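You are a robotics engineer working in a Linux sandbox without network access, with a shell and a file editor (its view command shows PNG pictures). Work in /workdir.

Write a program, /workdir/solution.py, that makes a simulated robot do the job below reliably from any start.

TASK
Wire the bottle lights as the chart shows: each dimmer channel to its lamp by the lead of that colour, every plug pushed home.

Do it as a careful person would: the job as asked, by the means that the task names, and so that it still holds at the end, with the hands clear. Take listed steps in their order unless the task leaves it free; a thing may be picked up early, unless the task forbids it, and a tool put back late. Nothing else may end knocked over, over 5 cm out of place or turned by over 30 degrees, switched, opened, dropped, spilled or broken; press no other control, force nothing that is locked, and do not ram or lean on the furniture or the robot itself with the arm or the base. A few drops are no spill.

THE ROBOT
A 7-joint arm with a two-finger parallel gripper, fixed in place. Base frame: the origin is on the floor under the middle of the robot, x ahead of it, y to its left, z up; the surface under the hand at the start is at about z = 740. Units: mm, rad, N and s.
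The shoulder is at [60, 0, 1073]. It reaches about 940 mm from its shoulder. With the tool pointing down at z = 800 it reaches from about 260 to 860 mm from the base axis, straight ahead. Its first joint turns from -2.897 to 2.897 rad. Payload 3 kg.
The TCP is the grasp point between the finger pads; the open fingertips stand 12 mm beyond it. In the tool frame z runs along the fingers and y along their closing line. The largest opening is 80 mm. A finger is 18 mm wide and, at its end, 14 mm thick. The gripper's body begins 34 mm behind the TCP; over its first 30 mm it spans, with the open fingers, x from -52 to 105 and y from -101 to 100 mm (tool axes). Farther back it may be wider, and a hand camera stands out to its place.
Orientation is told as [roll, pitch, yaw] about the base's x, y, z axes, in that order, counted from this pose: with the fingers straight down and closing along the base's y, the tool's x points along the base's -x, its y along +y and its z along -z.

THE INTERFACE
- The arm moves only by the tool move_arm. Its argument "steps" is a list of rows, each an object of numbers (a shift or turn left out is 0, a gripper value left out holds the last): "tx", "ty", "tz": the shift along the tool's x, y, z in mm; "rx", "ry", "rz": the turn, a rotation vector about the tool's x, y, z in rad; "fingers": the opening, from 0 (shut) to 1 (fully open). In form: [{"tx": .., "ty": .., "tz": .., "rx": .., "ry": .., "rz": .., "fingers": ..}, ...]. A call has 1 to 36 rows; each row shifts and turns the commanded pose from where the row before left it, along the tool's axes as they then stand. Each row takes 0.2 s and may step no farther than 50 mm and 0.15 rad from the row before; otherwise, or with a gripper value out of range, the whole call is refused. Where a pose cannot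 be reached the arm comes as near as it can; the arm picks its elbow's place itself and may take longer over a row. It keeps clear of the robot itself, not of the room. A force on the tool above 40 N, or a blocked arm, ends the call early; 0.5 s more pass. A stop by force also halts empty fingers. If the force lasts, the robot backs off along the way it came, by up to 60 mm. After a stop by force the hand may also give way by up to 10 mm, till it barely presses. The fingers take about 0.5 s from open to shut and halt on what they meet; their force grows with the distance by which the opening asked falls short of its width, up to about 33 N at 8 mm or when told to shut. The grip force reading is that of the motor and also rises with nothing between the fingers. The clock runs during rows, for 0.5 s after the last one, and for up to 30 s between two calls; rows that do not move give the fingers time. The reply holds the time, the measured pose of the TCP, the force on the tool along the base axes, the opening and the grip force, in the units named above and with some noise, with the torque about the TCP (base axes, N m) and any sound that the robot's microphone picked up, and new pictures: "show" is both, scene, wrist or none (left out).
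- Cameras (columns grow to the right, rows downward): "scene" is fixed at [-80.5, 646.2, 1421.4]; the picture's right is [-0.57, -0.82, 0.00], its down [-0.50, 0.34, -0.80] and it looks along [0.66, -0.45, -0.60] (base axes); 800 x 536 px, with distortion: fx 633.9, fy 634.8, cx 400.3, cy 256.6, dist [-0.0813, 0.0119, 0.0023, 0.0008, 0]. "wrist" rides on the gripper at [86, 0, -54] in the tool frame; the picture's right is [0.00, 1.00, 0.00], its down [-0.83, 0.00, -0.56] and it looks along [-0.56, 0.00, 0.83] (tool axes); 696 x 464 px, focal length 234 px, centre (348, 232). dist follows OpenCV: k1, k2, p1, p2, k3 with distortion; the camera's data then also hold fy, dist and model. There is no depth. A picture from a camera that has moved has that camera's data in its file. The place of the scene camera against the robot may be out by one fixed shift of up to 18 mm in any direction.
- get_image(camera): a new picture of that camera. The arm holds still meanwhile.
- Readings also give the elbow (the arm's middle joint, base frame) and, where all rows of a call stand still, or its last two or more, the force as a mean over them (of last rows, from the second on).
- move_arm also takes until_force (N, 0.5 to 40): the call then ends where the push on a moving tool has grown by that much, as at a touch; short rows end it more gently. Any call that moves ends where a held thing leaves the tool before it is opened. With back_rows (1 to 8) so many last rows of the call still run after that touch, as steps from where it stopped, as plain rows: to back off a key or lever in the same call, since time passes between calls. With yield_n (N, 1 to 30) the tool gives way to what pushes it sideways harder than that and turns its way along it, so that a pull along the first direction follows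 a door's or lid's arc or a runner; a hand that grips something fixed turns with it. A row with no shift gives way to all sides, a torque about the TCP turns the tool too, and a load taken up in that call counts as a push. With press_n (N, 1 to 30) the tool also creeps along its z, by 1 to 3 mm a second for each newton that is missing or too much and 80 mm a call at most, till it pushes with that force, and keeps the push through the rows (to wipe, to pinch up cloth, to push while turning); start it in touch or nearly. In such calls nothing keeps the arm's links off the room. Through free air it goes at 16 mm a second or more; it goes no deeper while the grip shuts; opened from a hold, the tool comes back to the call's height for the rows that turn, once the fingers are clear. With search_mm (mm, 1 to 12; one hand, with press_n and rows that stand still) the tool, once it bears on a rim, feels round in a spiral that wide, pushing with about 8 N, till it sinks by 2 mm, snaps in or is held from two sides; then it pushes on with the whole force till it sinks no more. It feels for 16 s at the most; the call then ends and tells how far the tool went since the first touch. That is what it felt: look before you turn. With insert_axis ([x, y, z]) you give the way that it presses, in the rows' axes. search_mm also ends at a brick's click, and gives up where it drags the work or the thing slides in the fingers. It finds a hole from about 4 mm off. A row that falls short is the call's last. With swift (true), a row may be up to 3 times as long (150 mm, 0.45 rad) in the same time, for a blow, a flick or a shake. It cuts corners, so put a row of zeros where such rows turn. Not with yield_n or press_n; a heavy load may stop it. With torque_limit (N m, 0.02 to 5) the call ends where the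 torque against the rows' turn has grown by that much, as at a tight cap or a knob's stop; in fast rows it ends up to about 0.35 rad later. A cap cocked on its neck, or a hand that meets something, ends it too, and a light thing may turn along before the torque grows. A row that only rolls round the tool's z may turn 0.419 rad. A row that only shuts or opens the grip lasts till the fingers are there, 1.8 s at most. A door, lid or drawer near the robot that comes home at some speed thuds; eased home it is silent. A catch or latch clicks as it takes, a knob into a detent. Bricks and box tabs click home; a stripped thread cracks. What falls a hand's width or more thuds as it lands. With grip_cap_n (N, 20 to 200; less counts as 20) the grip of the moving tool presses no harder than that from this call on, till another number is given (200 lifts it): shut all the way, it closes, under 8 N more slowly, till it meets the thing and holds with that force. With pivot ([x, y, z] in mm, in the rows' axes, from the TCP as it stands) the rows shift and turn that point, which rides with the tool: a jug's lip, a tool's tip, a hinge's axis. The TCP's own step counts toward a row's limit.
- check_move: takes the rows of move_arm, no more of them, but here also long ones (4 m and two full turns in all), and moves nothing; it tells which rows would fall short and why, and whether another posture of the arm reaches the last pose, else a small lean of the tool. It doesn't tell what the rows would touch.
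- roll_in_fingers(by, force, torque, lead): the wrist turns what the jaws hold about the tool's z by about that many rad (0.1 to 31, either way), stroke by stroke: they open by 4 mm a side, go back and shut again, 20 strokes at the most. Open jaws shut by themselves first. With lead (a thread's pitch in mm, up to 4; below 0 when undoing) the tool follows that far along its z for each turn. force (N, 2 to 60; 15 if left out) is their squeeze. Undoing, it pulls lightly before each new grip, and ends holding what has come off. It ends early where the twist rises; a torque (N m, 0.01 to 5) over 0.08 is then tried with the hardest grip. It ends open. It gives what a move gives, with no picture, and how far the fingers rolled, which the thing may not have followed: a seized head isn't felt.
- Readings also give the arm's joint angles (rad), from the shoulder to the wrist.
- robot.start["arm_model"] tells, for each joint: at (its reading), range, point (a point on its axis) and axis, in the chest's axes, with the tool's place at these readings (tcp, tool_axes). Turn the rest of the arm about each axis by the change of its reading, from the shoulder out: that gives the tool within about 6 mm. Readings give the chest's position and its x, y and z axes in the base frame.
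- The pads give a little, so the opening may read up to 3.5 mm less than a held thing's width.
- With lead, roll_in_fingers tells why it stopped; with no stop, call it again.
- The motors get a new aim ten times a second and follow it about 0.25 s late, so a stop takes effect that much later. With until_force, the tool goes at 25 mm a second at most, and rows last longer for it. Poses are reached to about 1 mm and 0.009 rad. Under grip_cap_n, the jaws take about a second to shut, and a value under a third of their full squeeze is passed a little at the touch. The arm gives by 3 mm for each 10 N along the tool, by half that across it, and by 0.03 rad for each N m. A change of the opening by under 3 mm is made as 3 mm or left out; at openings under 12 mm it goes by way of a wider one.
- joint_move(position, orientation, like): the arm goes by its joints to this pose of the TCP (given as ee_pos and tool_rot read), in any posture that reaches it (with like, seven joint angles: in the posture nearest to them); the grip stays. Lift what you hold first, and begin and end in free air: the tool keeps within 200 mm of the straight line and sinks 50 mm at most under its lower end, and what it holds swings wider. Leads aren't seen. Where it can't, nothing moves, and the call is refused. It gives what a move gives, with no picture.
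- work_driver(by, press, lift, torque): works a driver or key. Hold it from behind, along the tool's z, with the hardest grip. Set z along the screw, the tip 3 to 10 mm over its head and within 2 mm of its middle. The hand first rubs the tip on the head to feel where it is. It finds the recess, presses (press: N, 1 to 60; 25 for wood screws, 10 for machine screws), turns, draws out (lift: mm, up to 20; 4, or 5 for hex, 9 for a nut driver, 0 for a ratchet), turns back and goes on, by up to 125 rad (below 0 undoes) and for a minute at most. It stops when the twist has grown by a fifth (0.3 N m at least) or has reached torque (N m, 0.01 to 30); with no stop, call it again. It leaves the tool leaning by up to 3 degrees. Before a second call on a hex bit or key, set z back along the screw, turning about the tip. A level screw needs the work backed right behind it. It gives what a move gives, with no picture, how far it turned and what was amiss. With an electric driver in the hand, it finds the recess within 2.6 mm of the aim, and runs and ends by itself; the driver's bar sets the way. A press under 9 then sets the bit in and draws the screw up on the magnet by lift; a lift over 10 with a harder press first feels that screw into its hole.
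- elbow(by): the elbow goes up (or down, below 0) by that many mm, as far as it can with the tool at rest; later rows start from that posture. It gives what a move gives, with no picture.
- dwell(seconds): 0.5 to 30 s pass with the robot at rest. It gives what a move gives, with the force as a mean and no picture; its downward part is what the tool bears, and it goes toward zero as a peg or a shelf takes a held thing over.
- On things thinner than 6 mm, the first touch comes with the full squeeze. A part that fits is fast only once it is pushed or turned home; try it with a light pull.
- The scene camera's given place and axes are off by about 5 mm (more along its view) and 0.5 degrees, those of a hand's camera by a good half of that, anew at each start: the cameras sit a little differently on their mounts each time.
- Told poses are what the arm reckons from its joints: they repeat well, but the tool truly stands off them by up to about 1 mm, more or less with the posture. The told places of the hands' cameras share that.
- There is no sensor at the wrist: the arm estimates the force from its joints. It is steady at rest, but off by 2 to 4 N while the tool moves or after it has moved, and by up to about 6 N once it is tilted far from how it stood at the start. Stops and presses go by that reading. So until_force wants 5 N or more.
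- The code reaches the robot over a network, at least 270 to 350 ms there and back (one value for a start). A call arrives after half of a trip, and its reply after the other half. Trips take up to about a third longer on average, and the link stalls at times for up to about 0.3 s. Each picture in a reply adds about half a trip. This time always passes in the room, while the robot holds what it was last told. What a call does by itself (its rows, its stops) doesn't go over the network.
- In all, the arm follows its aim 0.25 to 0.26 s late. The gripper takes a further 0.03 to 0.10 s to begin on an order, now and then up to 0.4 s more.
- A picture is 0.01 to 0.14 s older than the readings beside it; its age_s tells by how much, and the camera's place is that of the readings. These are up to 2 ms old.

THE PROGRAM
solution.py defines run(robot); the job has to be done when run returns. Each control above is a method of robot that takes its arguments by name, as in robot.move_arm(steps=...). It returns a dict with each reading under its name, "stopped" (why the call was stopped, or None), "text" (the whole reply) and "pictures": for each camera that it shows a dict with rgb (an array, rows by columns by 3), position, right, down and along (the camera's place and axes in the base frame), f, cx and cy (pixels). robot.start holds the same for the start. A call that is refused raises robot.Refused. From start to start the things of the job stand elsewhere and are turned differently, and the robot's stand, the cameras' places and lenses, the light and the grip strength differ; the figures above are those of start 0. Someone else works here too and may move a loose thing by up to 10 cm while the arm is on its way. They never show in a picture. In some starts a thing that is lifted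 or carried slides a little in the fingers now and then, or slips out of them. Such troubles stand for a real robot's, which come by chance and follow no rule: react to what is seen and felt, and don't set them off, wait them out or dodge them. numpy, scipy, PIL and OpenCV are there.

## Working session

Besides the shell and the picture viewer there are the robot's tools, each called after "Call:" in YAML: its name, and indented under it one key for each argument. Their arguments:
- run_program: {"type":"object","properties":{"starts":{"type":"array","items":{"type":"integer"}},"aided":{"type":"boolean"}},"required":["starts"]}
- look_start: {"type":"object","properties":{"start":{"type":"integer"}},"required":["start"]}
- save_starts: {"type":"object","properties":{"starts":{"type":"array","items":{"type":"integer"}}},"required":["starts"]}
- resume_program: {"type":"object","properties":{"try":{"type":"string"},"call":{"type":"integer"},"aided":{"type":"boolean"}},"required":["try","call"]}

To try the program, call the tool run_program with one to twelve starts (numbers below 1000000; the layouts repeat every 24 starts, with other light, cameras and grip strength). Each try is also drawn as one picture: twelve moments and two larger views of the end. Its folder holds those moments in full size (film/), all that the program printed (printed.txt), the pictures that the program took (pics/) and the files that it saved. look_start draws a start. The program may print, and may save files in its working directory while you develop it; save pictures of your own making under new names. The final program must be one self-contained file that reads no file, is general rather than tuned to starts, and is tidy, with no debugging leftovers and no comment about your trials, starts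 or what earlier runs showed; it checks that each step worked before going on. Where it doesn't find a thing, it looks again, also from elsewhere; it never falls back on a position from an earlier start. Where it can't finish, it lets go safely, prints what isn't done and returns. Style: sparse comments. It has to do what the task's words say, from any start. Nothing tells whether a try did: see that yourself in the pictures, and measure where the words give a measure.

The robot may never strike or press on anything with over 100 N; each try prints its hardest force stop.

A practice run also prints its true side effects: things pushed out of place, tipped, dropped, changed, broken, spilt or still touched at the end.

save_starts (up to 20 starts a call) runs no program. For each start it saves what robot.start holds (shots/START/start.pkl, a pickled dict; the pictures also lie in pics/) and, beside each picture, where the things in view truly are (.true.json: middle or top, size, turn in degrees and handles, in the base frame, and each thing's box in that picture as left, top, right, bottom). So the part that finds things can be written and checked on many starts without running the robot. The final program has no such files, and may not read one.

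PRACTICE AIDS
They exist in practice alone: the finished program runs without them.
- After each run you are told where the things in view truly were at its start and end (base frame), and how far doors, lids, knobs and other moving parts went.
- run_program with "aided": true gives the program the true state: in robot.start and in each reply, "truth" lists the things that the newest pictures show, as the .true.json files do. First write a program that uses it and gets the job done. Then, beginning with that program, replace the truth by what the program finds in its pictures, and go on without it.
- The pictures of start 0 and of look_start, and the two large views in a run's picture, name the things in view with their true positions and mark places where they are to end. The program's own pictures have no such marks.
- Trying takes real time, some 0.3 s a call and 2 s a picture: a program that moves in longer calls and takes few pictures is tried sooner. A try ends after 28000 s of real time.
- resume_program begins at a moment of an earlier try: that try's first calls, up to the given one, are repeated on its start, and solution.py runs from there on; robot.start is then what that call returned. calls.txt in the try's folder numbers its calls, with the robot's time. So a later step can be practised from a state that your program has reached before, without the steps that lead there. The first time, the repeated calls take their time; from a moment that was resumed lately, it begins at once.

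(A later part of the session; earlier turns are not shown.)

View /workdir/runs/002_start1/pics/000_scene.png

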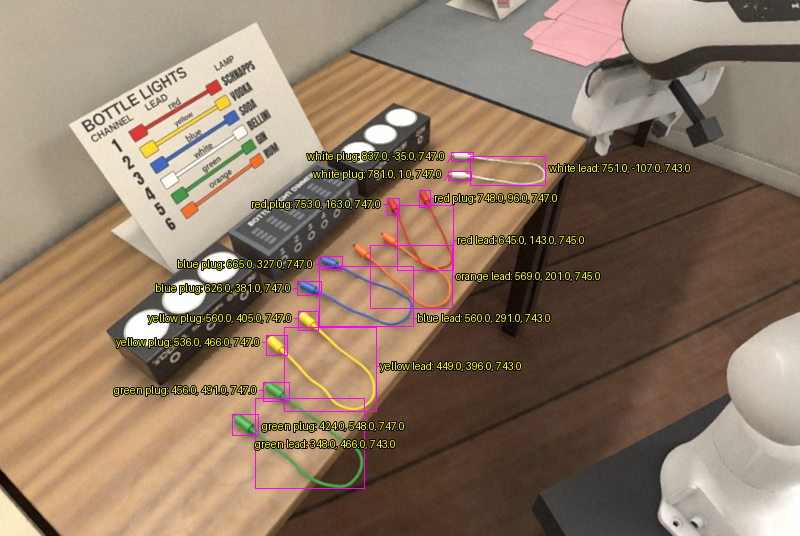

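View /workdir/tmp/m0.png

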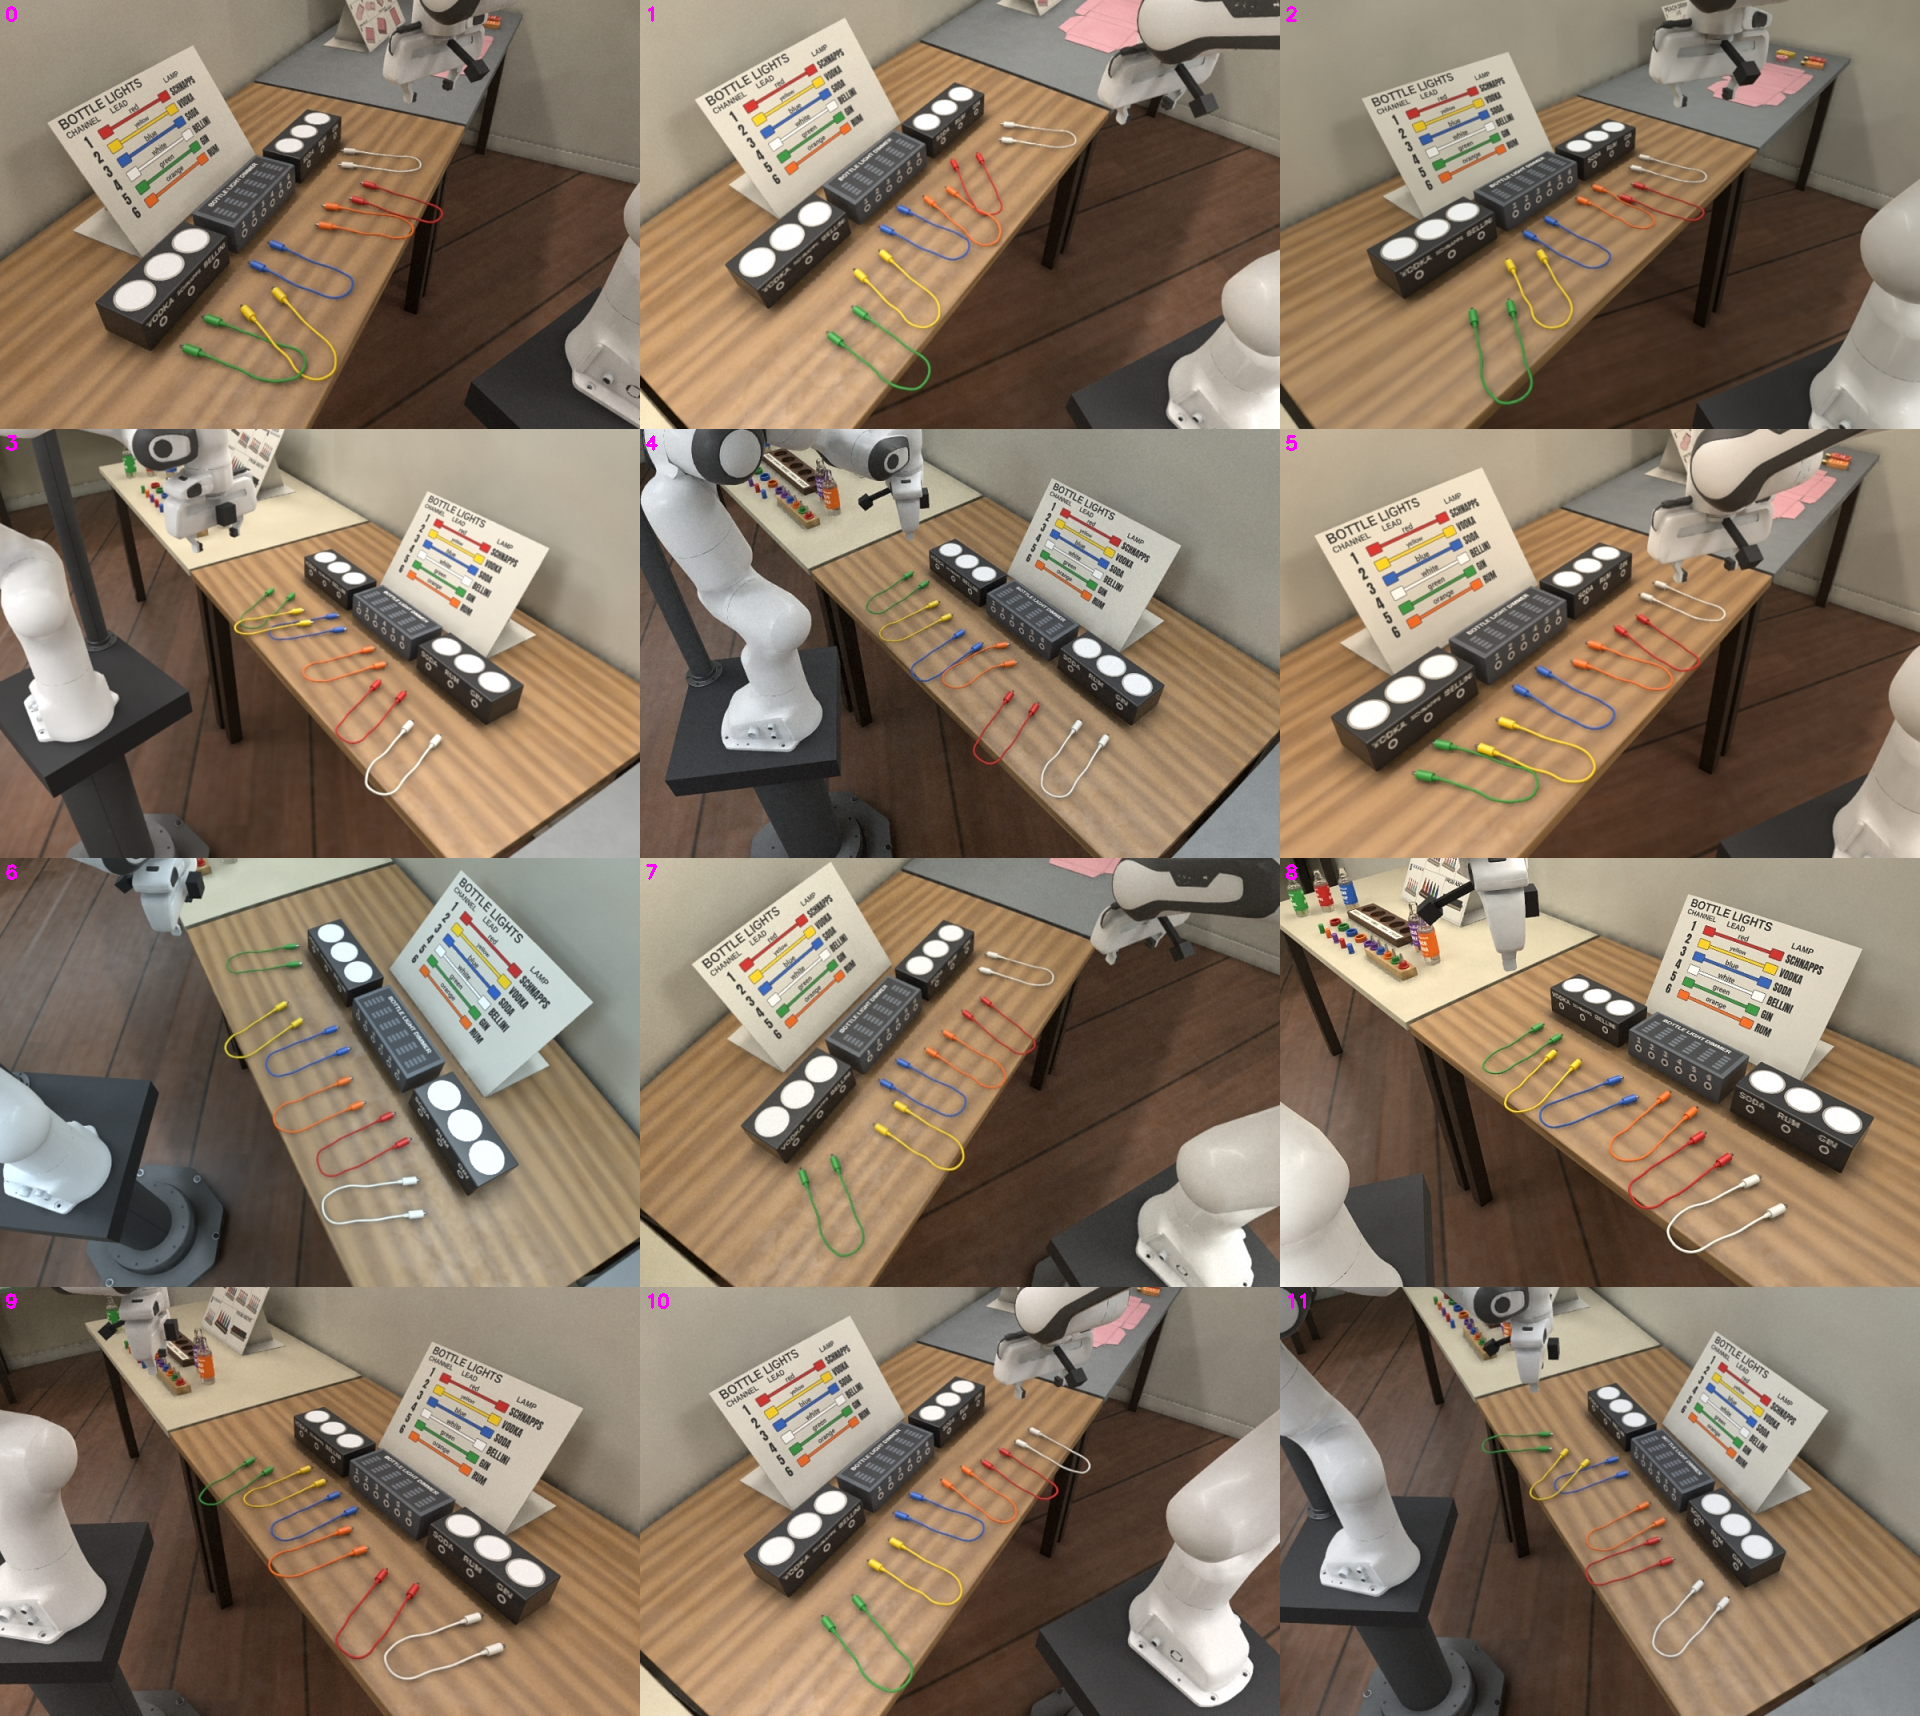

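View /workdir/tmp/m1.png

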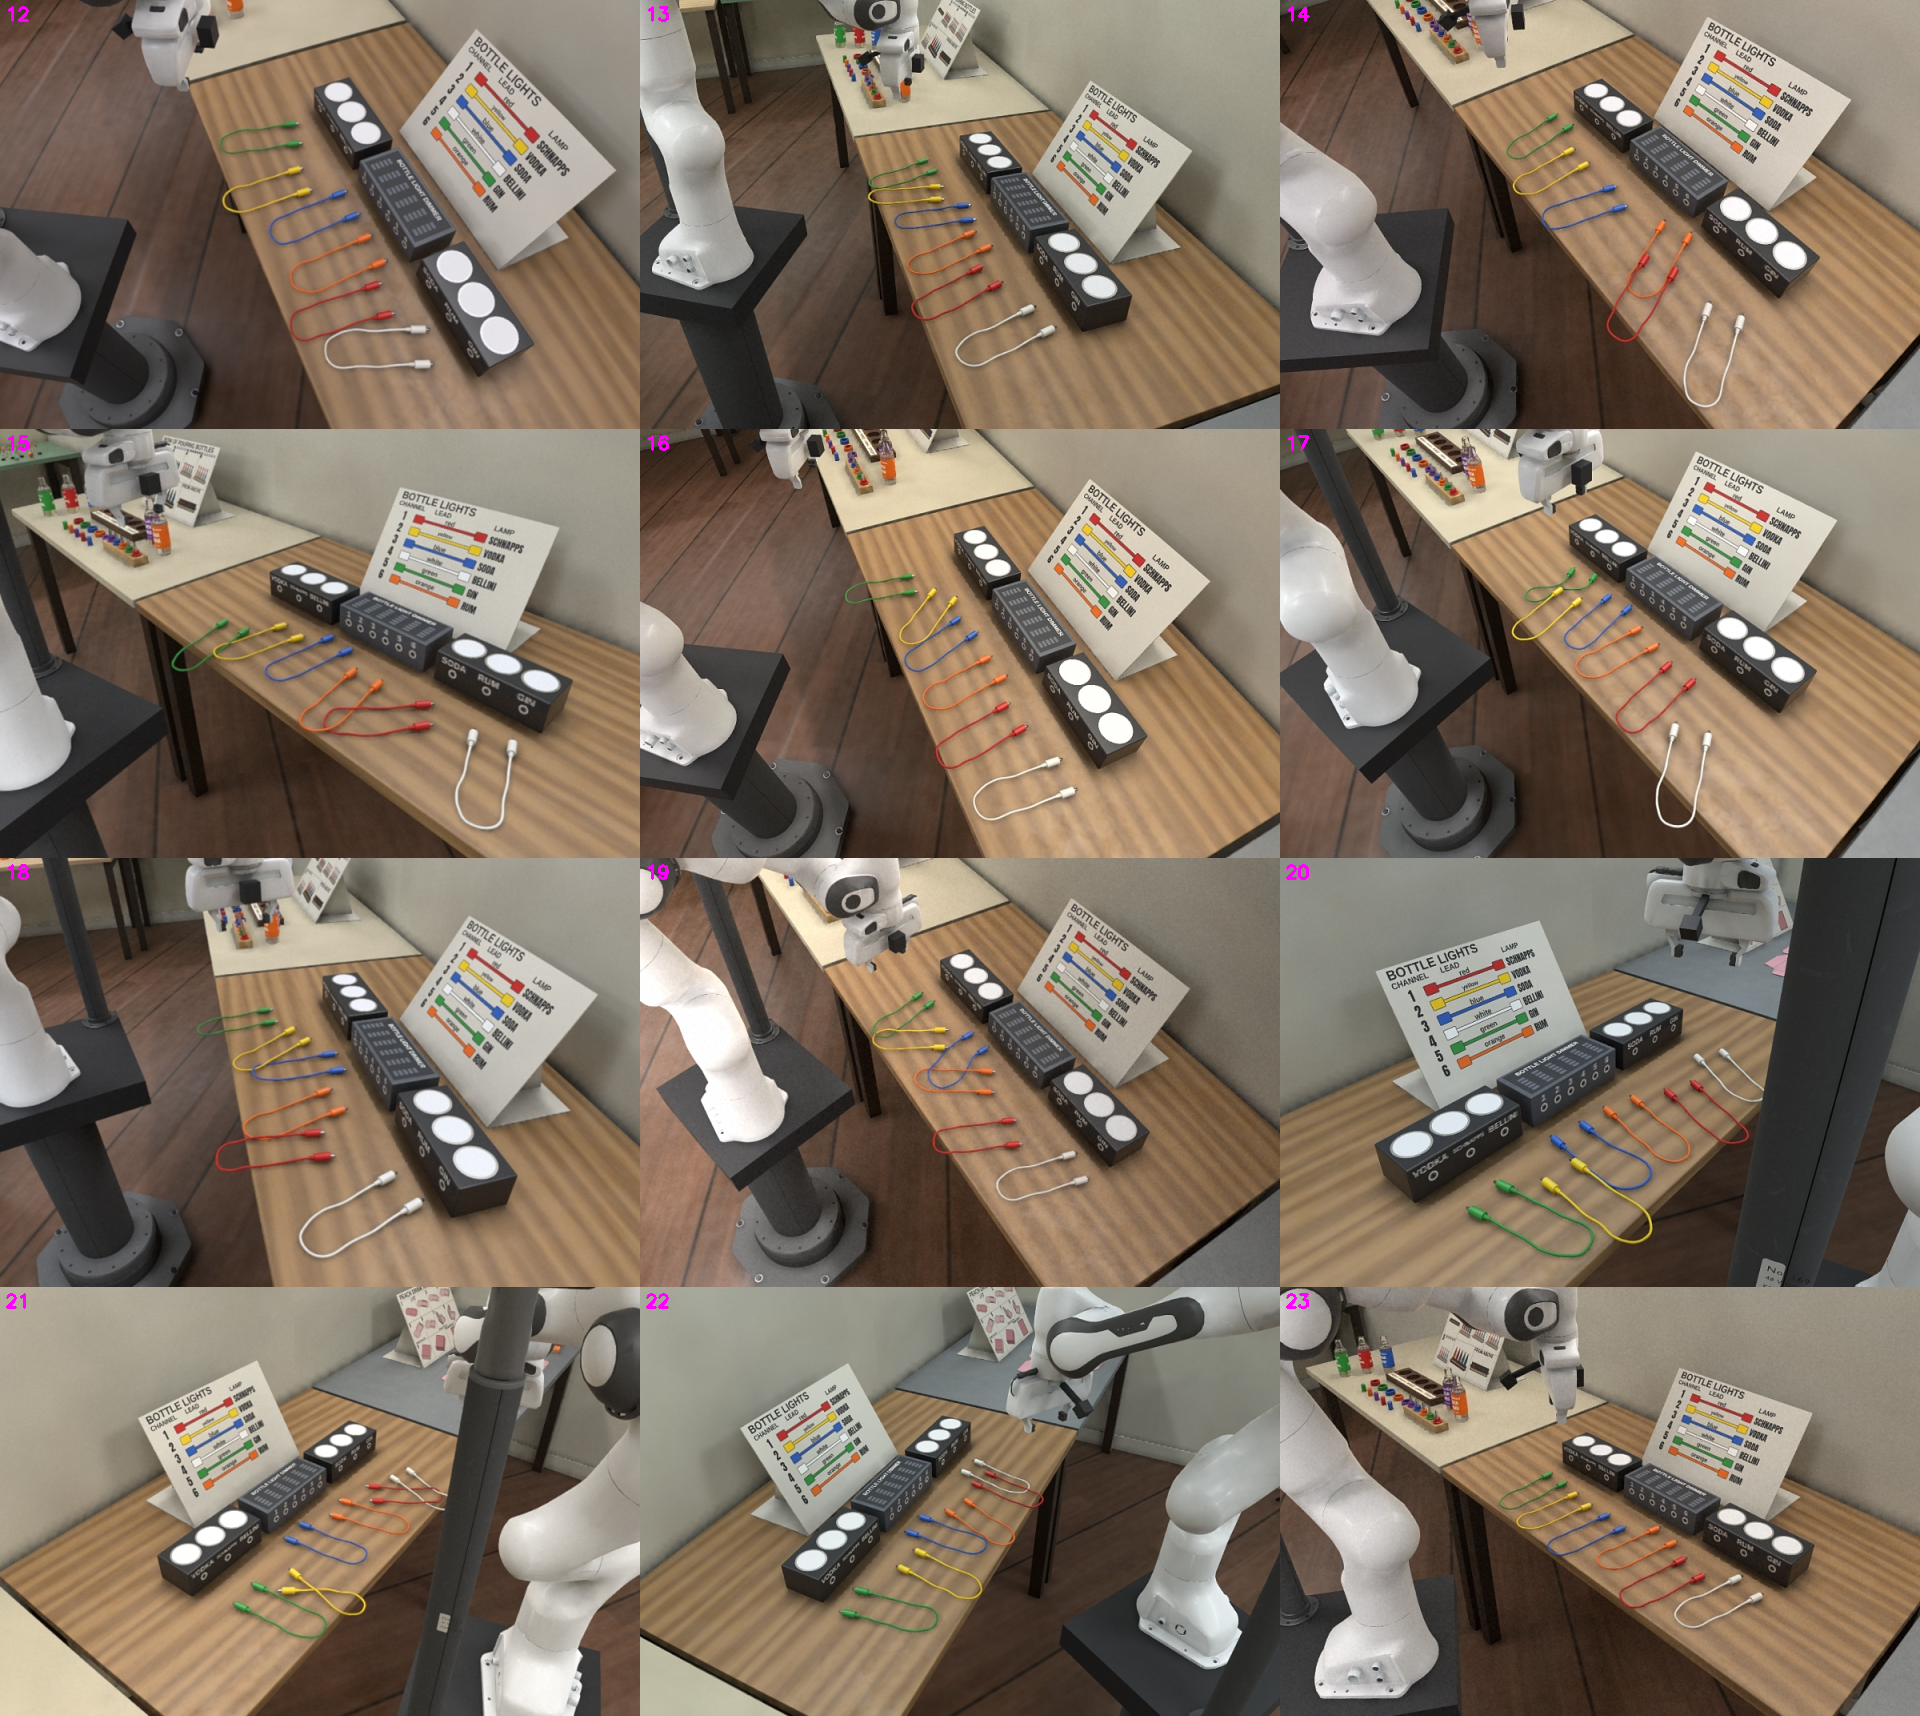

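View /workdir/tmp/m2.png

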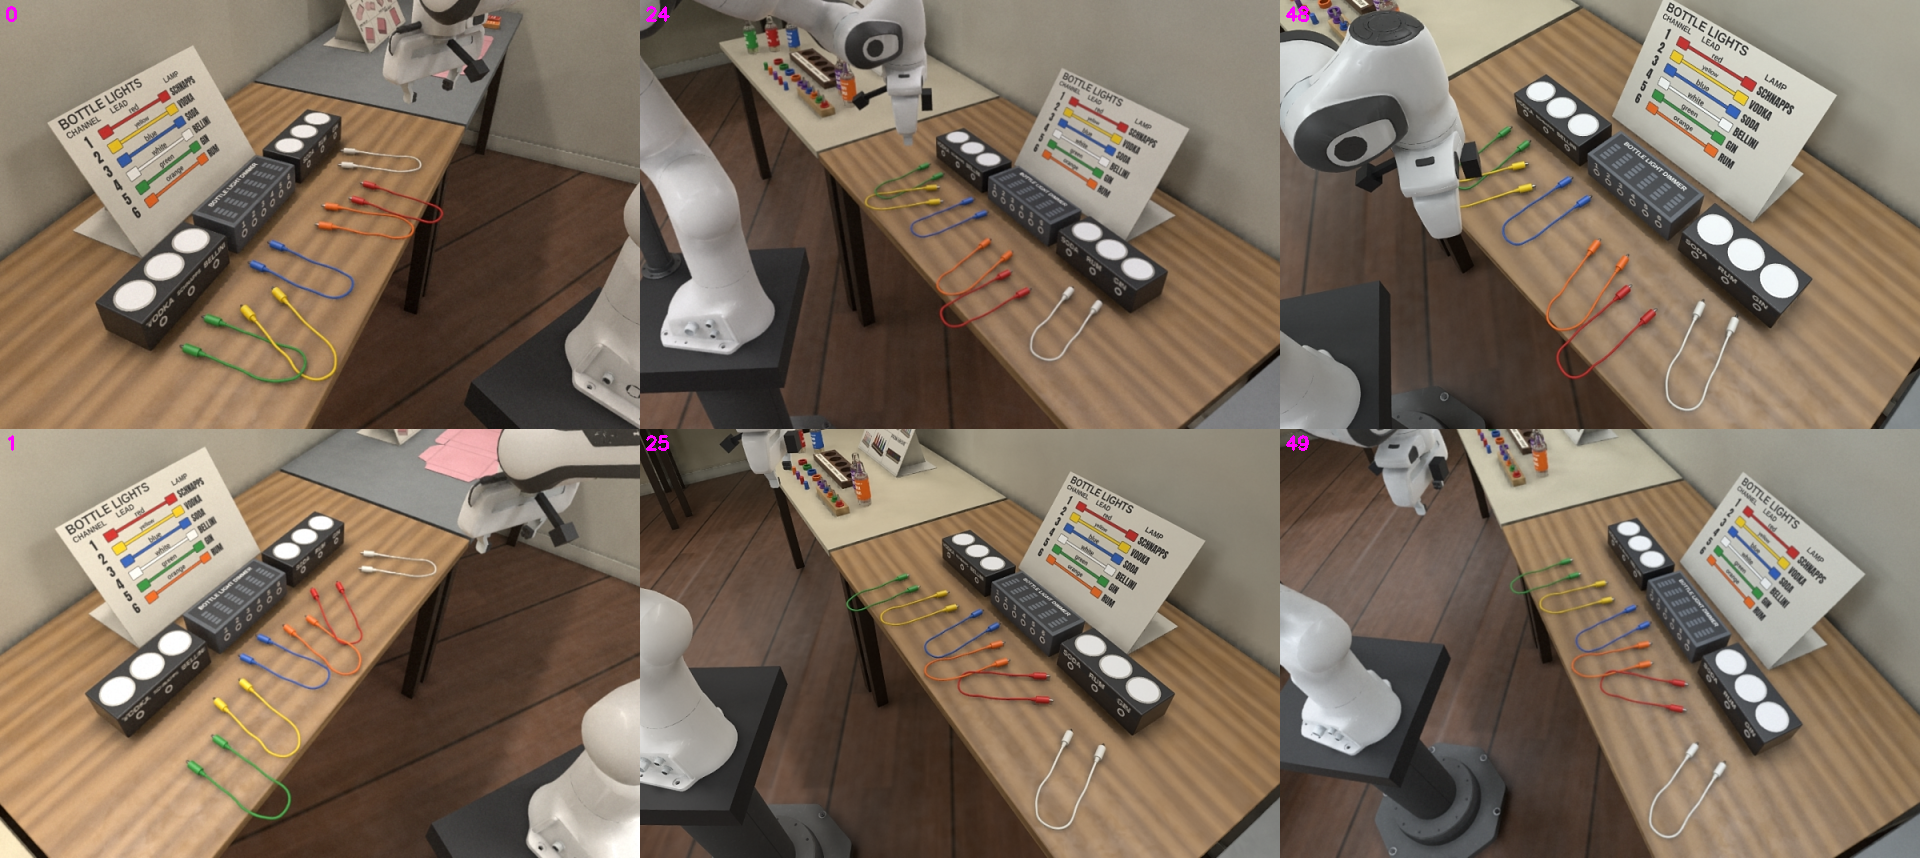

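```bash
cd /workdir; python3 -c "
import json,pickle,numpy as np
names=set()
for i in list(range(28))+[48,49]:
    d=pickle.load(open(f'shots/{i}/start.pkl','rb'))
    T={}
    for c in ['scene','wrist']:
        for t in json.load(open(f'shots/{i}/pics/000_{c}.true.json'))['things']:
            T[(t['name'],tuple(t['centre']))]=t; names.add(t['name'])
    P=[t for t in T.values() if 'plug' in t['name']]
    r=[np.hypot(*t['centre'][:2]) for t in P]
    print(i,d['ee_pos'],d['tool_rot'],d['chest position'],len(T),'r',int(min(r)),int(max(r)),'z',sorted(set(t['centre'][2] for t in P)), 'f',d['pictures']['wrist']['f'],d['pictures']['wrist'].get('dist'), d['pictures']['wrist']['rgb'].shape,d['pictures']['scene']['rgb'].shape)
    print('    ',[(t['name'][0],int(t['centre'][0]),int(t['centre'][1]),int(t['yaw'])) for t in P])
print(names)
"
```

```text
0 [502.5, 27.9, 1040.8] [0.0, 0.0, 0.0] [0.1, -0.0, 1073.0] 16 r 600 796 z [747.0, 748.0] f 233.8 None (464, 696, 3) (536, 800, 3)
     [('r', 618, 83, -61), ('r', 650, 26, -61), ('y', 469, 434, -85), ('y', 475, 368, -85), ('b', 560, 365, -64), ('b', 590, 305, -64), ('w', 746, 17, -41), ('w', 796, -27, -41), ('g', 451, 544, -55), ('g', 488, 490, -56)]
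1 [414.4, -29.3, 1079.7] [0.0, 0.0, 0.0] [-0.2, -0.1, 1072.9] 16 r 670 837 z [747.0] f 233.8 None (464, 696, 3) (536, 800, 3)
     [('r', 753, 163, -95), ('r', 748, 96, -96), ('y', 536, 466, -68), ('y', 560, 405, -68), ('b', 626, 381, -54), ('b', 665, 327, -54), ('w', 781, 1, -33), ('w', 837, -35, -33), ('g', 424, 548, -60), ('g', 456, 491, -60)]
2 [467.5, 54.6, 1074.7] [0.0, 0.0, 0.0] [-0.0, 0.1, 1073.0] 16 r 611 847 z [747.0] f 233.8 None (464, 696, 3) (536, 800, 3)
     [('r', 682, 87, -54), ('r', 720, 34, -54), ('y', 550, 398, -86), ('y', 555, 332, -86), ('b', 629, 338, -60), ('b', 662, 281, -60), ('w', 800, 2, -46), ('w', 846, -46, -46), ('g', 444, 489, -92), ('g', 441, 423, -92)]
3 [181.3, 328.0, 1088.2] [0.0, 0.0, 0.0] [-0.0, -0.0, 1072.9] 16 r 611 807 z [747.0, 748.0] f 233.8 None (464, 696, 3) (536, 800, 3)
     [('r', 465, 516, 7), ('r', 530, 523, 7), ('y', 117, 612, -29), ('y', 173, 586, -34), ('b', 203, 659, -35), ('b', 259, 623, -35), ('w', 596, 457, 4), ('w', 662, 462, 4), ('g', -14, 630, 10), ('g', 50, 654, 15)]
4 [373.8, 314.8, 1024.1] [0.0, 0.0, 0.0] [0.1, -0.1, 1073.0] 16 r 521 756 z [747.0] f 233.8 None (464, 696, 3) (536, 800, 3)
     [('r', 560, -25, -42), ('r', 609, -68, -42), ('y', 427, 332, -65), ('y', 455, 272, -65), ('b', 480, 204, -57), ('b', 516, 148, -57), ('w', 690, -132, -46), ('w', 735, -179, -46), ('g', 371, 476, -52), ('g', 412, 423, -52)]
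5 [442.6, 96.2, 1013.3] [0.0, -0.001, 0.0] [-0.1, -0.0, 1072.8] 16 r 660 797 z [747.0] f 233.8 None (464, 696, 3) (536, 800, 3)
     [('r', 668, 127, -74), ('r', 686, 63, -74), ('y', 460, 475, -47), ('y', 505, 426, -47), ('b', 575, 378, -60), ('b', 608, 321, -60), ('w', 761, 13, -59), ('w', 796, -44, -59), ('g', 447, 579, -37), ('g', 500, 539, -37)]
6 [265.9, 434.0, 1047.3] [0.0, 0.0, 0.0] [-0.1, -0.1, 1072.9] 16 r 623 785 z [747.0] f 233.8 None (464, 696, 3) (536, 800, 3)
     [('r', 700, 162, -60), ('r', 733, 105, -60), ('y', 439, 443, -48), ('y', 483, 394, -48), ('b', 567, 380, -62), ('b', 597, 321, -62), ('w', 745, 25, -80), ('w', 756, -40, -80), ('g', 442, 649, -77), ('g', 457, 585, -77)]
7 [466.4, -117.7, 1062.7] [0.0, 0.0, 0.0] [0.1, 0.1, 1073.1] 16 r 645 871 z [747.0] f 233.8 None (464, 696, 3) (536, 800, 3)
     [('r', 709, 86, -75), ('r', 725, 22, -75), ('y', 517, 399, -62), ('y', 548, 341, -62), ('b', 616, 344, -59), ('b', 650, 288, -59), ('w', 824, -33, -48), ('w', 868, -82, -48), ('g', 493, 578, -92), ('g', 491, 512, -92)]
8 [362.5, 273.0, 1114.0] [0.0, 0.0, 0.0] [0.0, -0.0, 1073.0] 16 r 635 730 z [747.0] f 233.8 None (464, 696, 3) (536, 800, 3)
     [('r', 655, 150, -70), ('r', 678, 88, -70), ('y', 447, 469, -48), ('y', 491, 420, -48), ('b', 557, 349, -80), ('b', 568, 284, -80), ('w', 700, 33, -81), ('w', 710, -32, -81), ('g', 437, 585, -60), ('g', 471, 528, -60)]
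9 [201.4, 405.2, 1036.1] [0.0, -0.003, 0.009] [0.1, -0.1, 1073.0] 16 r 570 818 z [747.0] f 233.8 None (464, 696, 3) (536, 800, 3)
     [('r', 646, 29, -38), ('r', 698, -12, -38), ('y', 512, 387, -60), ('y', 545, 330, -60), ('b', 575, 278, -60), ('b', 608, 221, -60), ('w', 789, -80, -75), ('w', 806, -144, -75), ('g', 372, 432, -44), ('g', 420, 386, -44)]
10 [484.0, 27.3, 1010.5] [-0.002, 0.0, 0.003] [0.1, 0.1, 1073.0] 16 r 589 649 z [747.0] f 233.8 None (464, 696, 3) (536, 800, 3)
     [('r', 584, 77, -73), ('r', 604, 14, -73), ('y', 429, 425, -61), ('y', 461, 367, -61), ('b', 527, 328, -54), ('b', 566, 275, -54), ('w', 613, -42, -67), ('w', 638, -103, -67), ('g', 348, 548, -76), ('g', 364, 484, -76)]
11 [397.1, 278.6, 1068.8] [0.0, 0.0, 0.002] [0.2, -0.0, 1073.1] 16 r 554 813 z [747.0] f 233.8 None (464, 696, 3) (536, 800, 3)
     [('r', 666, 79, -65), ('r', 694, 19, -65), ('y', 433, 390, -25), ('y', 492, 348, -31), ('b', 566, 365, -64), ('b', 593, 308, -65), ('w', 758, -48, -41), ('w', 808, -91, -41), ('g', 372, 474, -88), ('g', 375, 408, -88)]
12 [370.0, 307.0, 1117.8] [0.002, -0.002, 0.002] [-0.0, -0.0, 1072.8] 16 r 635 809 z [747.0] f 233.8 None (464, 696, 3) (536, 800, 3)
     [('r', 710, 112, -66), ('r', 736, 53, -71), ('y', 516, 385, -64), ('y', 545, 326, -64), ('b', 625, 328, -60), ('b', 658, 271, -60), ('w', 801, 32, -84), ('w', 809, -34, -83), ('g', 486, 530, -75), ('g', 503, 466, -75)]
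13 [382.6, 408.6, 1026.2] [0.0, 0.0, 0.0] [-0.1, -0.0, 1072.9] 16 r 588 797 z [747.0] f 233.8 None (464, 696, 3) (536, 800, 3)
     [('r', 629, 90, -43), ('r', 677, 45, -43), ('y', 460, 406, -77), ('y', 477, 345, -75), ('b', 552, 331, -69), ('b', 575, 270, -69), ('w', 751, -13, -48), ('w', 795, -62, -48), ('g', 390, 537, -44), ('g', 430, 481, -45)]
14 [341.8, 344.4, 1074.7] [0.0, 0.0, 0.0] [-0.1, 0.1, 1073.0] 16 r 586 777 z [747.0, 748.0] f 233.8 None (464, 696, 3) (536, 800, 3)
     [('r', 603, 20, -37), ('r', 658, -19, -38), ('y', 461, 371, -59), ('y', 495, 314, -59), ('b', 551, 232, -75), ('b', 568, 168, -75), ('w', 708, -108, -30), ('w', 765, -141, -30), ('g', 423, 517, -51), ('g', 464, 466, -51)]
15 [-16.8, 391.7, 1039.0] [-0.002, 0.0, 0.0] [0.0, -0.0, 1073.0] 16 r 510 868 z [747.0, 748.0] f 233.8 None (464, 696, 3) (536, 800, 3)
     [('r', 577, 471, -53), ('r', 597, 414, -47), ('y', 184, 568, -30), ('y', 246, 544, -30), ('b', 308, 578, -23), ('b', 368, 552, -23), ('w', 683, 431, 8), ('w', 749, 440, 8), ('g', 57, 507, -2), ('g', 127, 502, 0)]
16 [217.2, 486.6, 1084.3] [0.002, 0.0, 0.003] [-0.2, -0.1, 1073.1] 16 r 633 847 z [747.0] f 233.8 None (464, 696, 3) (536, 800, 3)
     [('r', 710, 123, -53), ('r', 750, 71, -53), ('y', 500, 460, -22), ('y', 561, 435, -22), ('b', 576, 366, -43), ('b', 624, 321, -43), ('w', 819, 6, -65), ('w', 846, -54, -65), ('g', 419, 520, -73), ('g', 438, 457, -73)]
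17 [230.6, 429.2, 1072.6] [0.002, 0.0, 0.0] [-0.2, 0.1, 1073.1] 16 r 497 731 z [747.0] f 233.8 None (464, 696, 3) (536, 800, 3)
     [('r', 498, 430, -8), ('r', 563, 421, -8), ('y', 142, 477, -2), ('y', 207, 474, -2), ('b', 259, 532, -3), ('b', 325, 528, -3), ('w', 595, 301, 18), ('w', 657, 322, 18), ('g', 118, 561, 15), ('g', 182, 577, 15)]
18 [200.5, 458.6, 1057.3] [0.0, 0.0, 0.002] [0.0, 0.0, 1072.8] 16 r 553 863 z [747.0, 748.0] f 233.8 None (464, 696, 3) (536, 800, 3)
     [('r', 485, 446, -24), ('r', 544, 433, -23), ('y', 144, 572, 15), ('y', 205, 580, 13), ('b', 279, 603, -17), ('b', 342, 586, -18), ('w', 637, 500, 2), ('w', 703, 502, 2), ('g', 19, 562, -13), ('g', 82, 547, -13)]
19 [113.6, 409.0, 1013.6] [0.0, 0.0, 0.0] [0.2, 0.0, 1072.9] 16 r 512 822 z [747.0] f 233.8 None (464, 696, 3) (536, 800, 3)
     [('r', 505, 407, -39), ('r', 556, 365, -39), ('y', 182, 507, -45), ('y', 225, 461, -47), ('b', 249, 542, -10), ('b', 314, 531, -9), ('w', 664, 430, -30), ('w', 721, 396, -30), ('g', 39, 557, 1), ('g', 89, 556, 2)]
20 [378.7, 375.3, 1077.5] [0.0, 0.0, 0.0] [0.1, -0.1, 1073.2] 16 r 537 758 z [747.0] f 233.8 None (464, 696, 3) (536, 800, 3)
     [('r', 447, 438, -36), ('r', 500, 399, -36), ('y', 119, 526, -18), ('y', 182, 506, -18), ('b', 218, 569, -24), ('b', 279, 542, -24), ('w', 607, 427, -43), ('w', 655, 382, -43), ('g', 18, 595, -4), ('g', 84, 590, -4)]
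21 [435.4, 191.2, 1073.6] [0.0, 0.0, 0.0] [-0.1, 0.1, 1072.9] 16 r 518 733 z [747.0, 748.0] f 233.8 None (464, 696, 3) (536, 800, 3)
     [('r', 465, 423, 19), ('r', 522, 452, 16), ('y', 83, 512, -153), ('y', 135, 518, 153), ('b', 235, 571, -5), ('b', 299, 562, -8), ('w', 578, 408, -31), ('w', 630, 375, -36), ('g', 4, 585, -8), ('g', 70, 576, -8)]
22 [396.9, 95.8, 1068.8] [0.0, -0.002, 0.004] [-0.0, -0.0, 1072.9] 16 r 611 744 z [747.0] f 233.8 None (464, 696, 3) (536, 800, 3)
     [('r', 654, 76, -70), ('r', 676, 15, -71), ('y', 477, 408, -66), ('y', 504, 347, -66), ('b', 575, 328, -60), ('b', 608, 271, -60), ('w', 720, 67, -69), ('w', 744, 6, -69), ('g', 427, 567, -50), ('g', 469, 517, -50)]
23 [417.8, 246.1, 1105.9] [0.002, 0.002, -0.004] [-0.2, -0.0, 1073.0] 16 r 631 782 z [747.0] f 233.8 None (464, 696, 3) (536, 800, 3)
     [('r', 666, 138, -71), ('r', 688, 75, -71), ('y', 479, 462, -68), ('y', 504, 400, -68), ('b', 540, 347, -69), ('b', 563, 285, -69), ('w', 764, 52, -74), ('w', 782, -12, -74), ('g', 429, 580, -60), ('g', 461, 523, -60)]
24 [422.8, 236.5, 1037.0] [0.005, 0.005, 0.002] [0.1, -0.0, 1072.9] 16 r 600 796 z [747.0, 748.0] f 233.8 None (464, 696, 3) (536, 800, 3)
     [('r', 618, 83, -61), ('r', 650, 26, -61), ('y', 469, 434, -85), ('y', 475, 368, -85), ('b', 560, 365, -64), ('b', 590, 305, -64), ('w', 746, 17, -41), ('w', 796, -27, -41), ('g', 451, 544, -55), ('g', 488, 490, -56)]
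25 [199.9, 444.4, 1105.6] [0.0, 0.0, 0.002] [-0.1, -0.1, 1073.1] 16 r 670 837 z [747.0] f 233.8 None (464, 696, 3) (536, 800, 3)
     [('r', 753, 163, -95), ('r', 748, 96, -96), ('y', 536, 466, -68), ('y', 560, 405, -68), ('b', 626, 381, -54), ('b', 665, 327, -54), ('w', 781, 1, -33), ('w', 837, -35, -33), ('g', 424, 548, -60), ('g', 456, 491, -60)]
26 [381.2, 286.7, 1109.1] [0.0, 0.0, 0.0] [-0.0, 0.2, 1072.9] 16 r 611 847 z [747.0] f 233.8 None (464, 696, 3) (536, 800, 3)
     [('r', 682, 88, -54), ('r', 720, 35, -54), ('y', 550, 398, -86), ('y', 555, 333, -86), ('b', 629, 338, -60), ('b', 662, 281, -60), ('w', 800, 2, -46), ('w', 846, -45, -46), ('g', 444, 489, -92), ('g', 441, 423, -92)]
27 [418.6, 248.8, 1009.8] [0.0, 0.002, -0.001] [-0.0, 0.1, 1072.9] 16 r 611 807 z [747.0, 748.0] f 233.8 None (464, 696, 3) (536, 800, 3)
     [('r', 465, 516, 7), ('r', 530, 523, 7), ('y', 117, 612, -29), ('y', 173, 586, -34), ('b', 203, 659, -35), ('b', 259, 623, -35), ('w', 596, 457, 4), ('w', 662, 462, 4), ('g', -14, 630, 10), ('g', 50, 654, 15)]
48 [371.1, 153.4, 1042.3] [0.0, 0.0, 0.0] [-0.0, -0.0, 1072.9] 16 r 600 796 z [747.0, 748.0] f 233.8 None (464, 696, 3) (536, 800, 3)
     [('r', 618, 83, -61), ('r', 650, 25, -61), ('y', 469, 433, -85), ('y', 475, 368, -85), ('b', 561, 364, -64), ('b', 590, 305, -64), ('w', 746, 17, -41), ('w', 796, -27, -41), ('g', 451, 544, -55), ('g', 488, 490, -56)]
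49 [180.6, 362.2, 1081.1] [0.0, 0.0, 0.0] [-0.1, 0.0, 1073.0] 16 r 670 837 z [747.0] f 233.8 None (464, 696, 3) (536, 800, 3)
     [('r', 753, 163, -95), ('r', 748, 96, -96), ('y', 536, 466, -68), ('y', 560, 405, -68), ('b', 626, 381, -54), ('b', 665, 327, -54), ('w', 781, 1, -33), ('w', 837, -35, -33), ('g', 424, 548, -60), ('g', 456, 491, -60)]
{'green lead', 'white plug', 'yellow plug', 'red lead', 'blue lead', 'blue plug', 'red plug', 'yellow lead', 'orange lead', 'green plug', 'white lead'}
```

```bash
cd /workdir; python3 -c "
from mont import *
r=list(range(12))
mont([f'shots/{i}/pics/000_wrist.png' for i in r],3,f'tmp/m0.png',0.8,r)
"
```

```text
(no output)
```

View /workdir/tmp/m0.png

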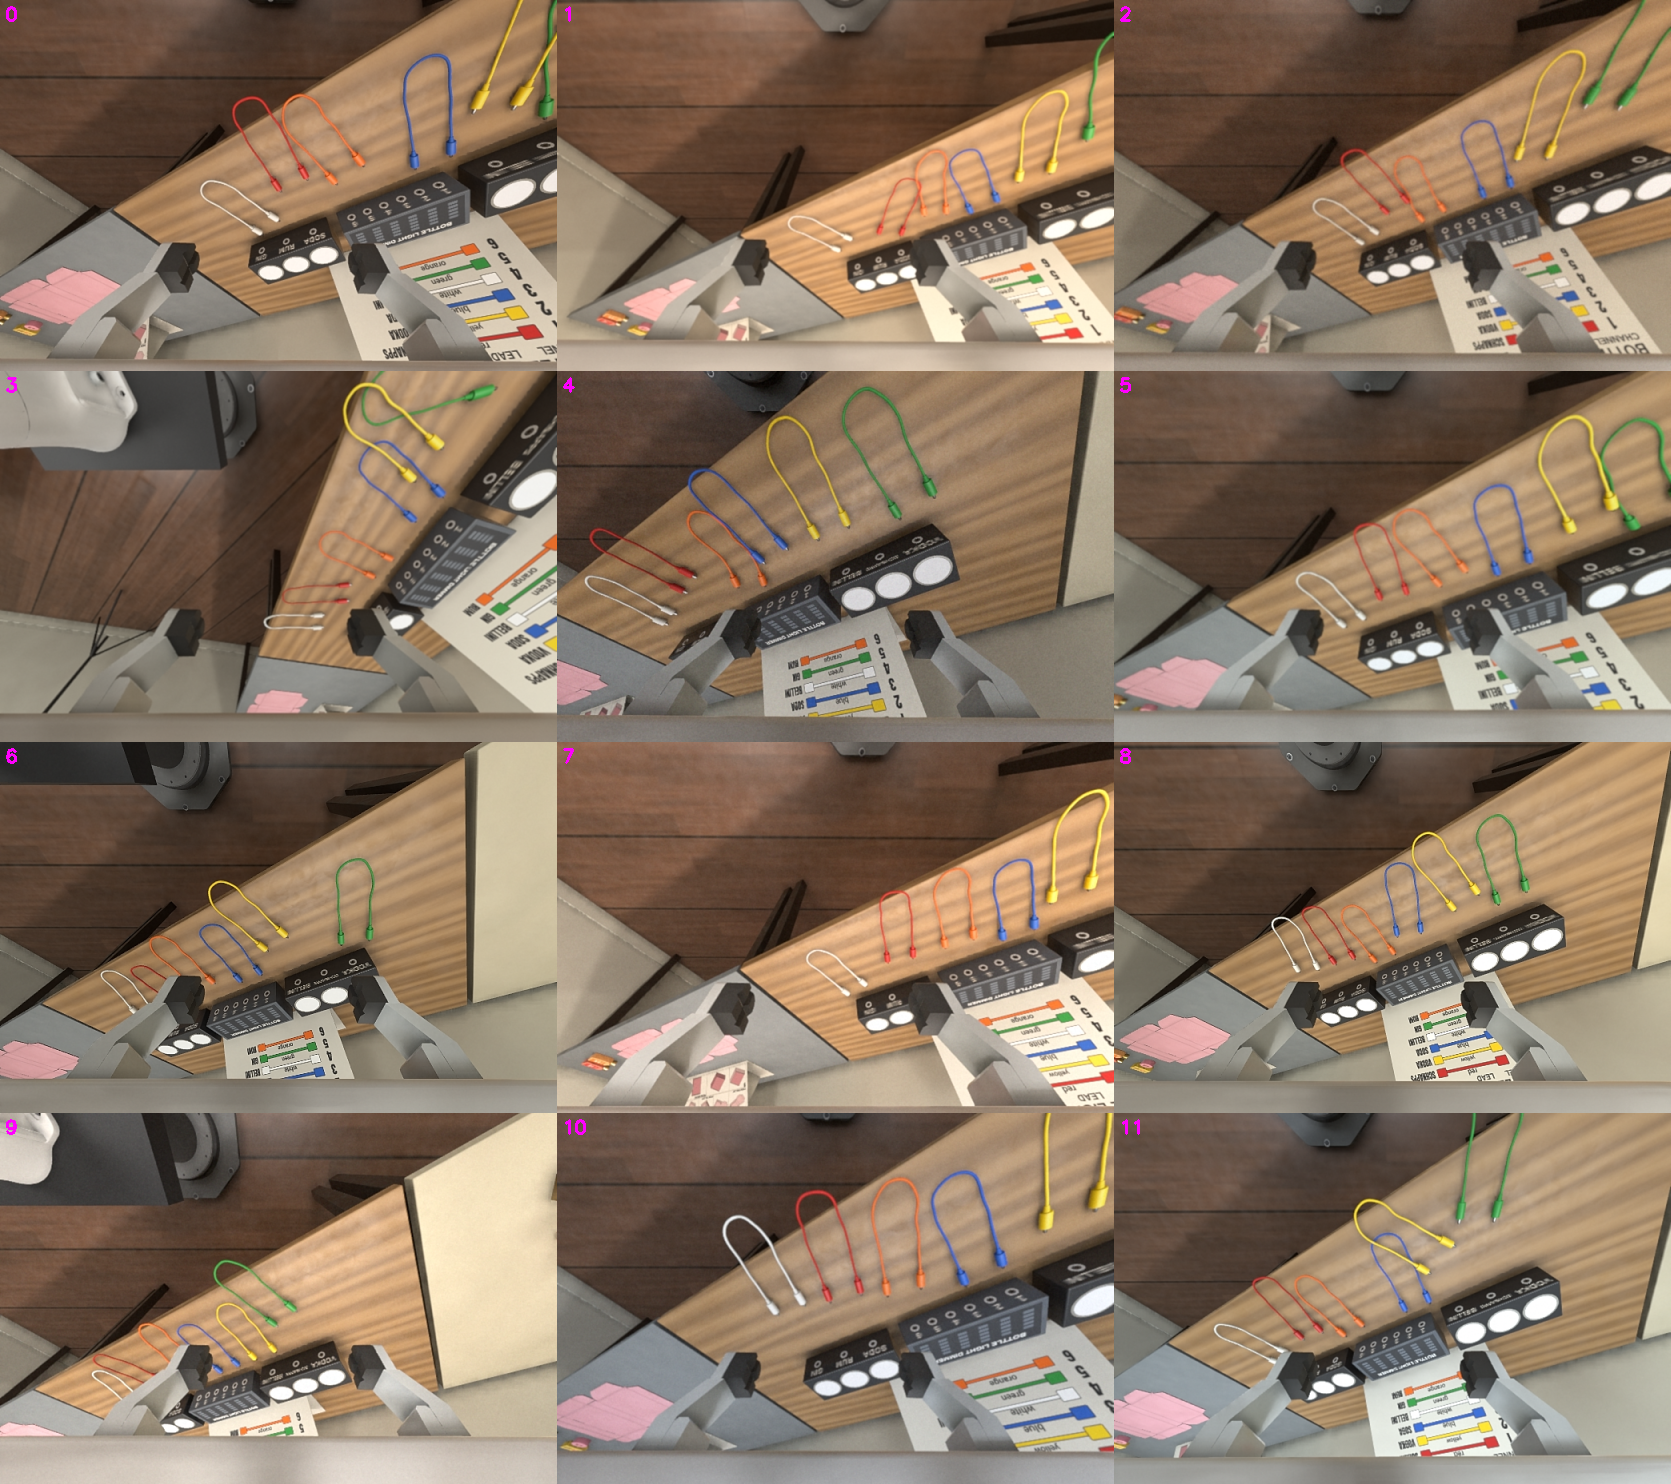

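```bash
cd /workdir; cat > lib0.py <<'E'
import numpy as np, cv2, pickle
from scipy.spatial.transform import Rotation as Rot
R0=np.diag([-1.,1,-1])
def rot_of(rpy): return Rot.from_euler('xyz',rpy).as_matrix()@R0
def tool_R(yaw,lean=0.0):
    # lean>0: fingers point forward (away from the camera side)
    return Rot.from_euler('z',yaw).as_matrix()@Rot.from_euler('y',-lean).as_matrix()@R0
def pose(r): return np.array(r['ee_pos'],float),rot_of(r['tool_rot'])
def rows_to(p,R,q,S,step=40,turn=0.14,fingers=None):
    rv=Rot.from_matrix(R.T@S).as_rotvec()
    n=int(max(1,np.ceil(np.linalg.norm(q-p)/step),np.ceil(np.linalg.norm(rv)/turn)))
    rows=[];C=R
    for i in range(n):
        t=C.T@(q-p)/n
        d=dict(tx=t[0],ty=t[1],tz=t[2],rx=rv[0]/n,ry=rv[1]/n,rz=rv[2]/n)
        d={k:float(v) for k,v in d.items()}
        if fingers is not None: d['fingers']=fingers
        rows.append(d);C=C@Rot.from_rotvec(rv/n).as_matrix()
    return rows
def ray(pic,uv):
    uv=np.atleast_2d(np.array(uv,float))
    K=np.array([[pic['f'],0,pic['cx']],[0,pic.get('fy',pic['f']),pic['cy']],[0,0,1]])
    d=np.array(pic.get('dist',np.zeros(5)),float)
    xy=cv2.undistortPoints(uv[:,None],K,d)[:,0]
    return xy[:,:1]*pic['right']+xy[:,1:]*pic['down']+pic['along']
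def on_z(pic,uv,z):
    d=ray(pic,uv);o=np.array(pic['position'])
    return o+d*((z-o[2])/d[:,2:])
def proj(pic,P):
    P=np.atleast_2d(P)-pic['position']
    C=np.stack([P@pic['right'],P@pic['down'],P@pic['along']],1)
    K=np.array([[pic['f'],0,pic['cx']],[0,pic.get('fy',pic['f']),pic['cy']],[0,0,1]])
    return cv2.projectPoints(C,np.zeros(3),np.zeros(3),K,np.array(pic.get('dist',np.zeros(5)),float))[0][:,0]
def tri(pics,uvs):
    A=np.zeros((3,3));b=np.zeros(3)
    for p,u in zip(pics,uvs):
        d=ray(p,u)[0];d/=np.linalg.norm(d);M=np.eye(3)-np.outer(d,d);A+=M;b+=M@p['position']
    return np.linalg.solve(A,b)
def loadpic(f):
    import json
    d=json.load(open(f.replace('.png','.json')))
    d={k:(np.array(v,float) if isinstance(v,list) else v) for k,v in d.items()}
    d['rgb']=cv2.imread(f)[...,::-1].copy();return d
E
python3 -c "
from lib0 import *
s=loadpic('shots/0/pics/000_scene.png');w=loadpic('shots/0/pics/000_wrist.png')
print(tri([s,w],[(167,371),(641,241)]))
for a,b in [((361,181),(404,319)),((380,163),(371,330)),((397,148),(338,340))]: print(tri([s,w],[a,b]))
print(on_z(s,[(167,371),(204,333),(238,301),(361,181),(380,163),(397,148)],790))
"
```

```text
[662.94176872 571.91810296 732.03337779]
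[795.45625302 132.48076277 828.78541273]
[823.43388873  72.31304385 834.06978142]
[860.24264266   8.32978163 831.84149252]
[[577.14770379 577.37368805 790.        ]
 [619.46714589 508.60367955 790.        ]
 [657.23185781 439.96395927 790.        ]
 [857.08974175  97.2265465  790.        ]
 [897.46066431  26.49943604 790.        ]
 [932.83829732 -39.91170167 790.        ]]
```

```bash
cd /workdir; cat > build.sh <<'E'
#!/bin/bash
cat "$@" > solution.py
E
chmod +x build.sh
cat > ex1.py <<'E'

def run(robot):
    r=robot.start
    st={'p':pose(r)[0],'R':pose(r)[1]}
    def go(q,S,show='wrist',**k):
        q=np.array(q,float)
        rows=rows_to(st['p'],st['R'],q,S,**k)
        r=robot.move_arm(steps=rows+[{}],show=show)
        st['p'],st['R']=q,S
        print(np.round(q,1),r['ee_pos'],r['tool_rot'],r['stopped'],r['time_s'],r['joint angles'],r['wrist_force'])
        return r
    yaw=np.radians(30);n=np.array([np.cos(yaw),np.sin(yaw),0]);l=np.array([-n[1],n[0],0]);z=np.array([0,0,1.])
    c=np.array([700,243,0.])
    r=go(c-150*n+1000*z,tool_R(yaw));print(r['text'])
    go(c-100*n+900*z,tool_R(yaw))
    go(c-50*n+800*z,tool_R(yaw))
    go(c-50*n+800*z+60*l,tool_R(yaw))
    go(c-50*n+800*z+60*l,tool_R(yaw),fingers=0.2,show='both')
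    go(c-50*n+800*z+250*l,tool_R(yaw),fingers=1)
    go(c-50*n+800*z+200*l,tool_R(yaw,0.4),fingers=1,show='both')
    go(c-50*n+800*z-200*l,tool_R(yaw,0.4),fingers=1)
    go(c-50*n+800*z-280*l,tool_R(yaw,0.4),fingers=1)
    go(c-50*n+800*z-280*l,tool_R(yaw,0.0),fingers=1)
    go([560,365,790],tool_R(np.radians(26)),fingers=0.5)
    go([560,365,770],tool_R(np.radians(26)),fingers=0.5)
    go([560,365,770],tool_R(np.radians(86)),fingers=0.5)
    go([560,365,900],tool_R(np.radians(26)),fingers=0.5)
E
./build.sh lib0.py ex1.py
```

```text
(no output)
```

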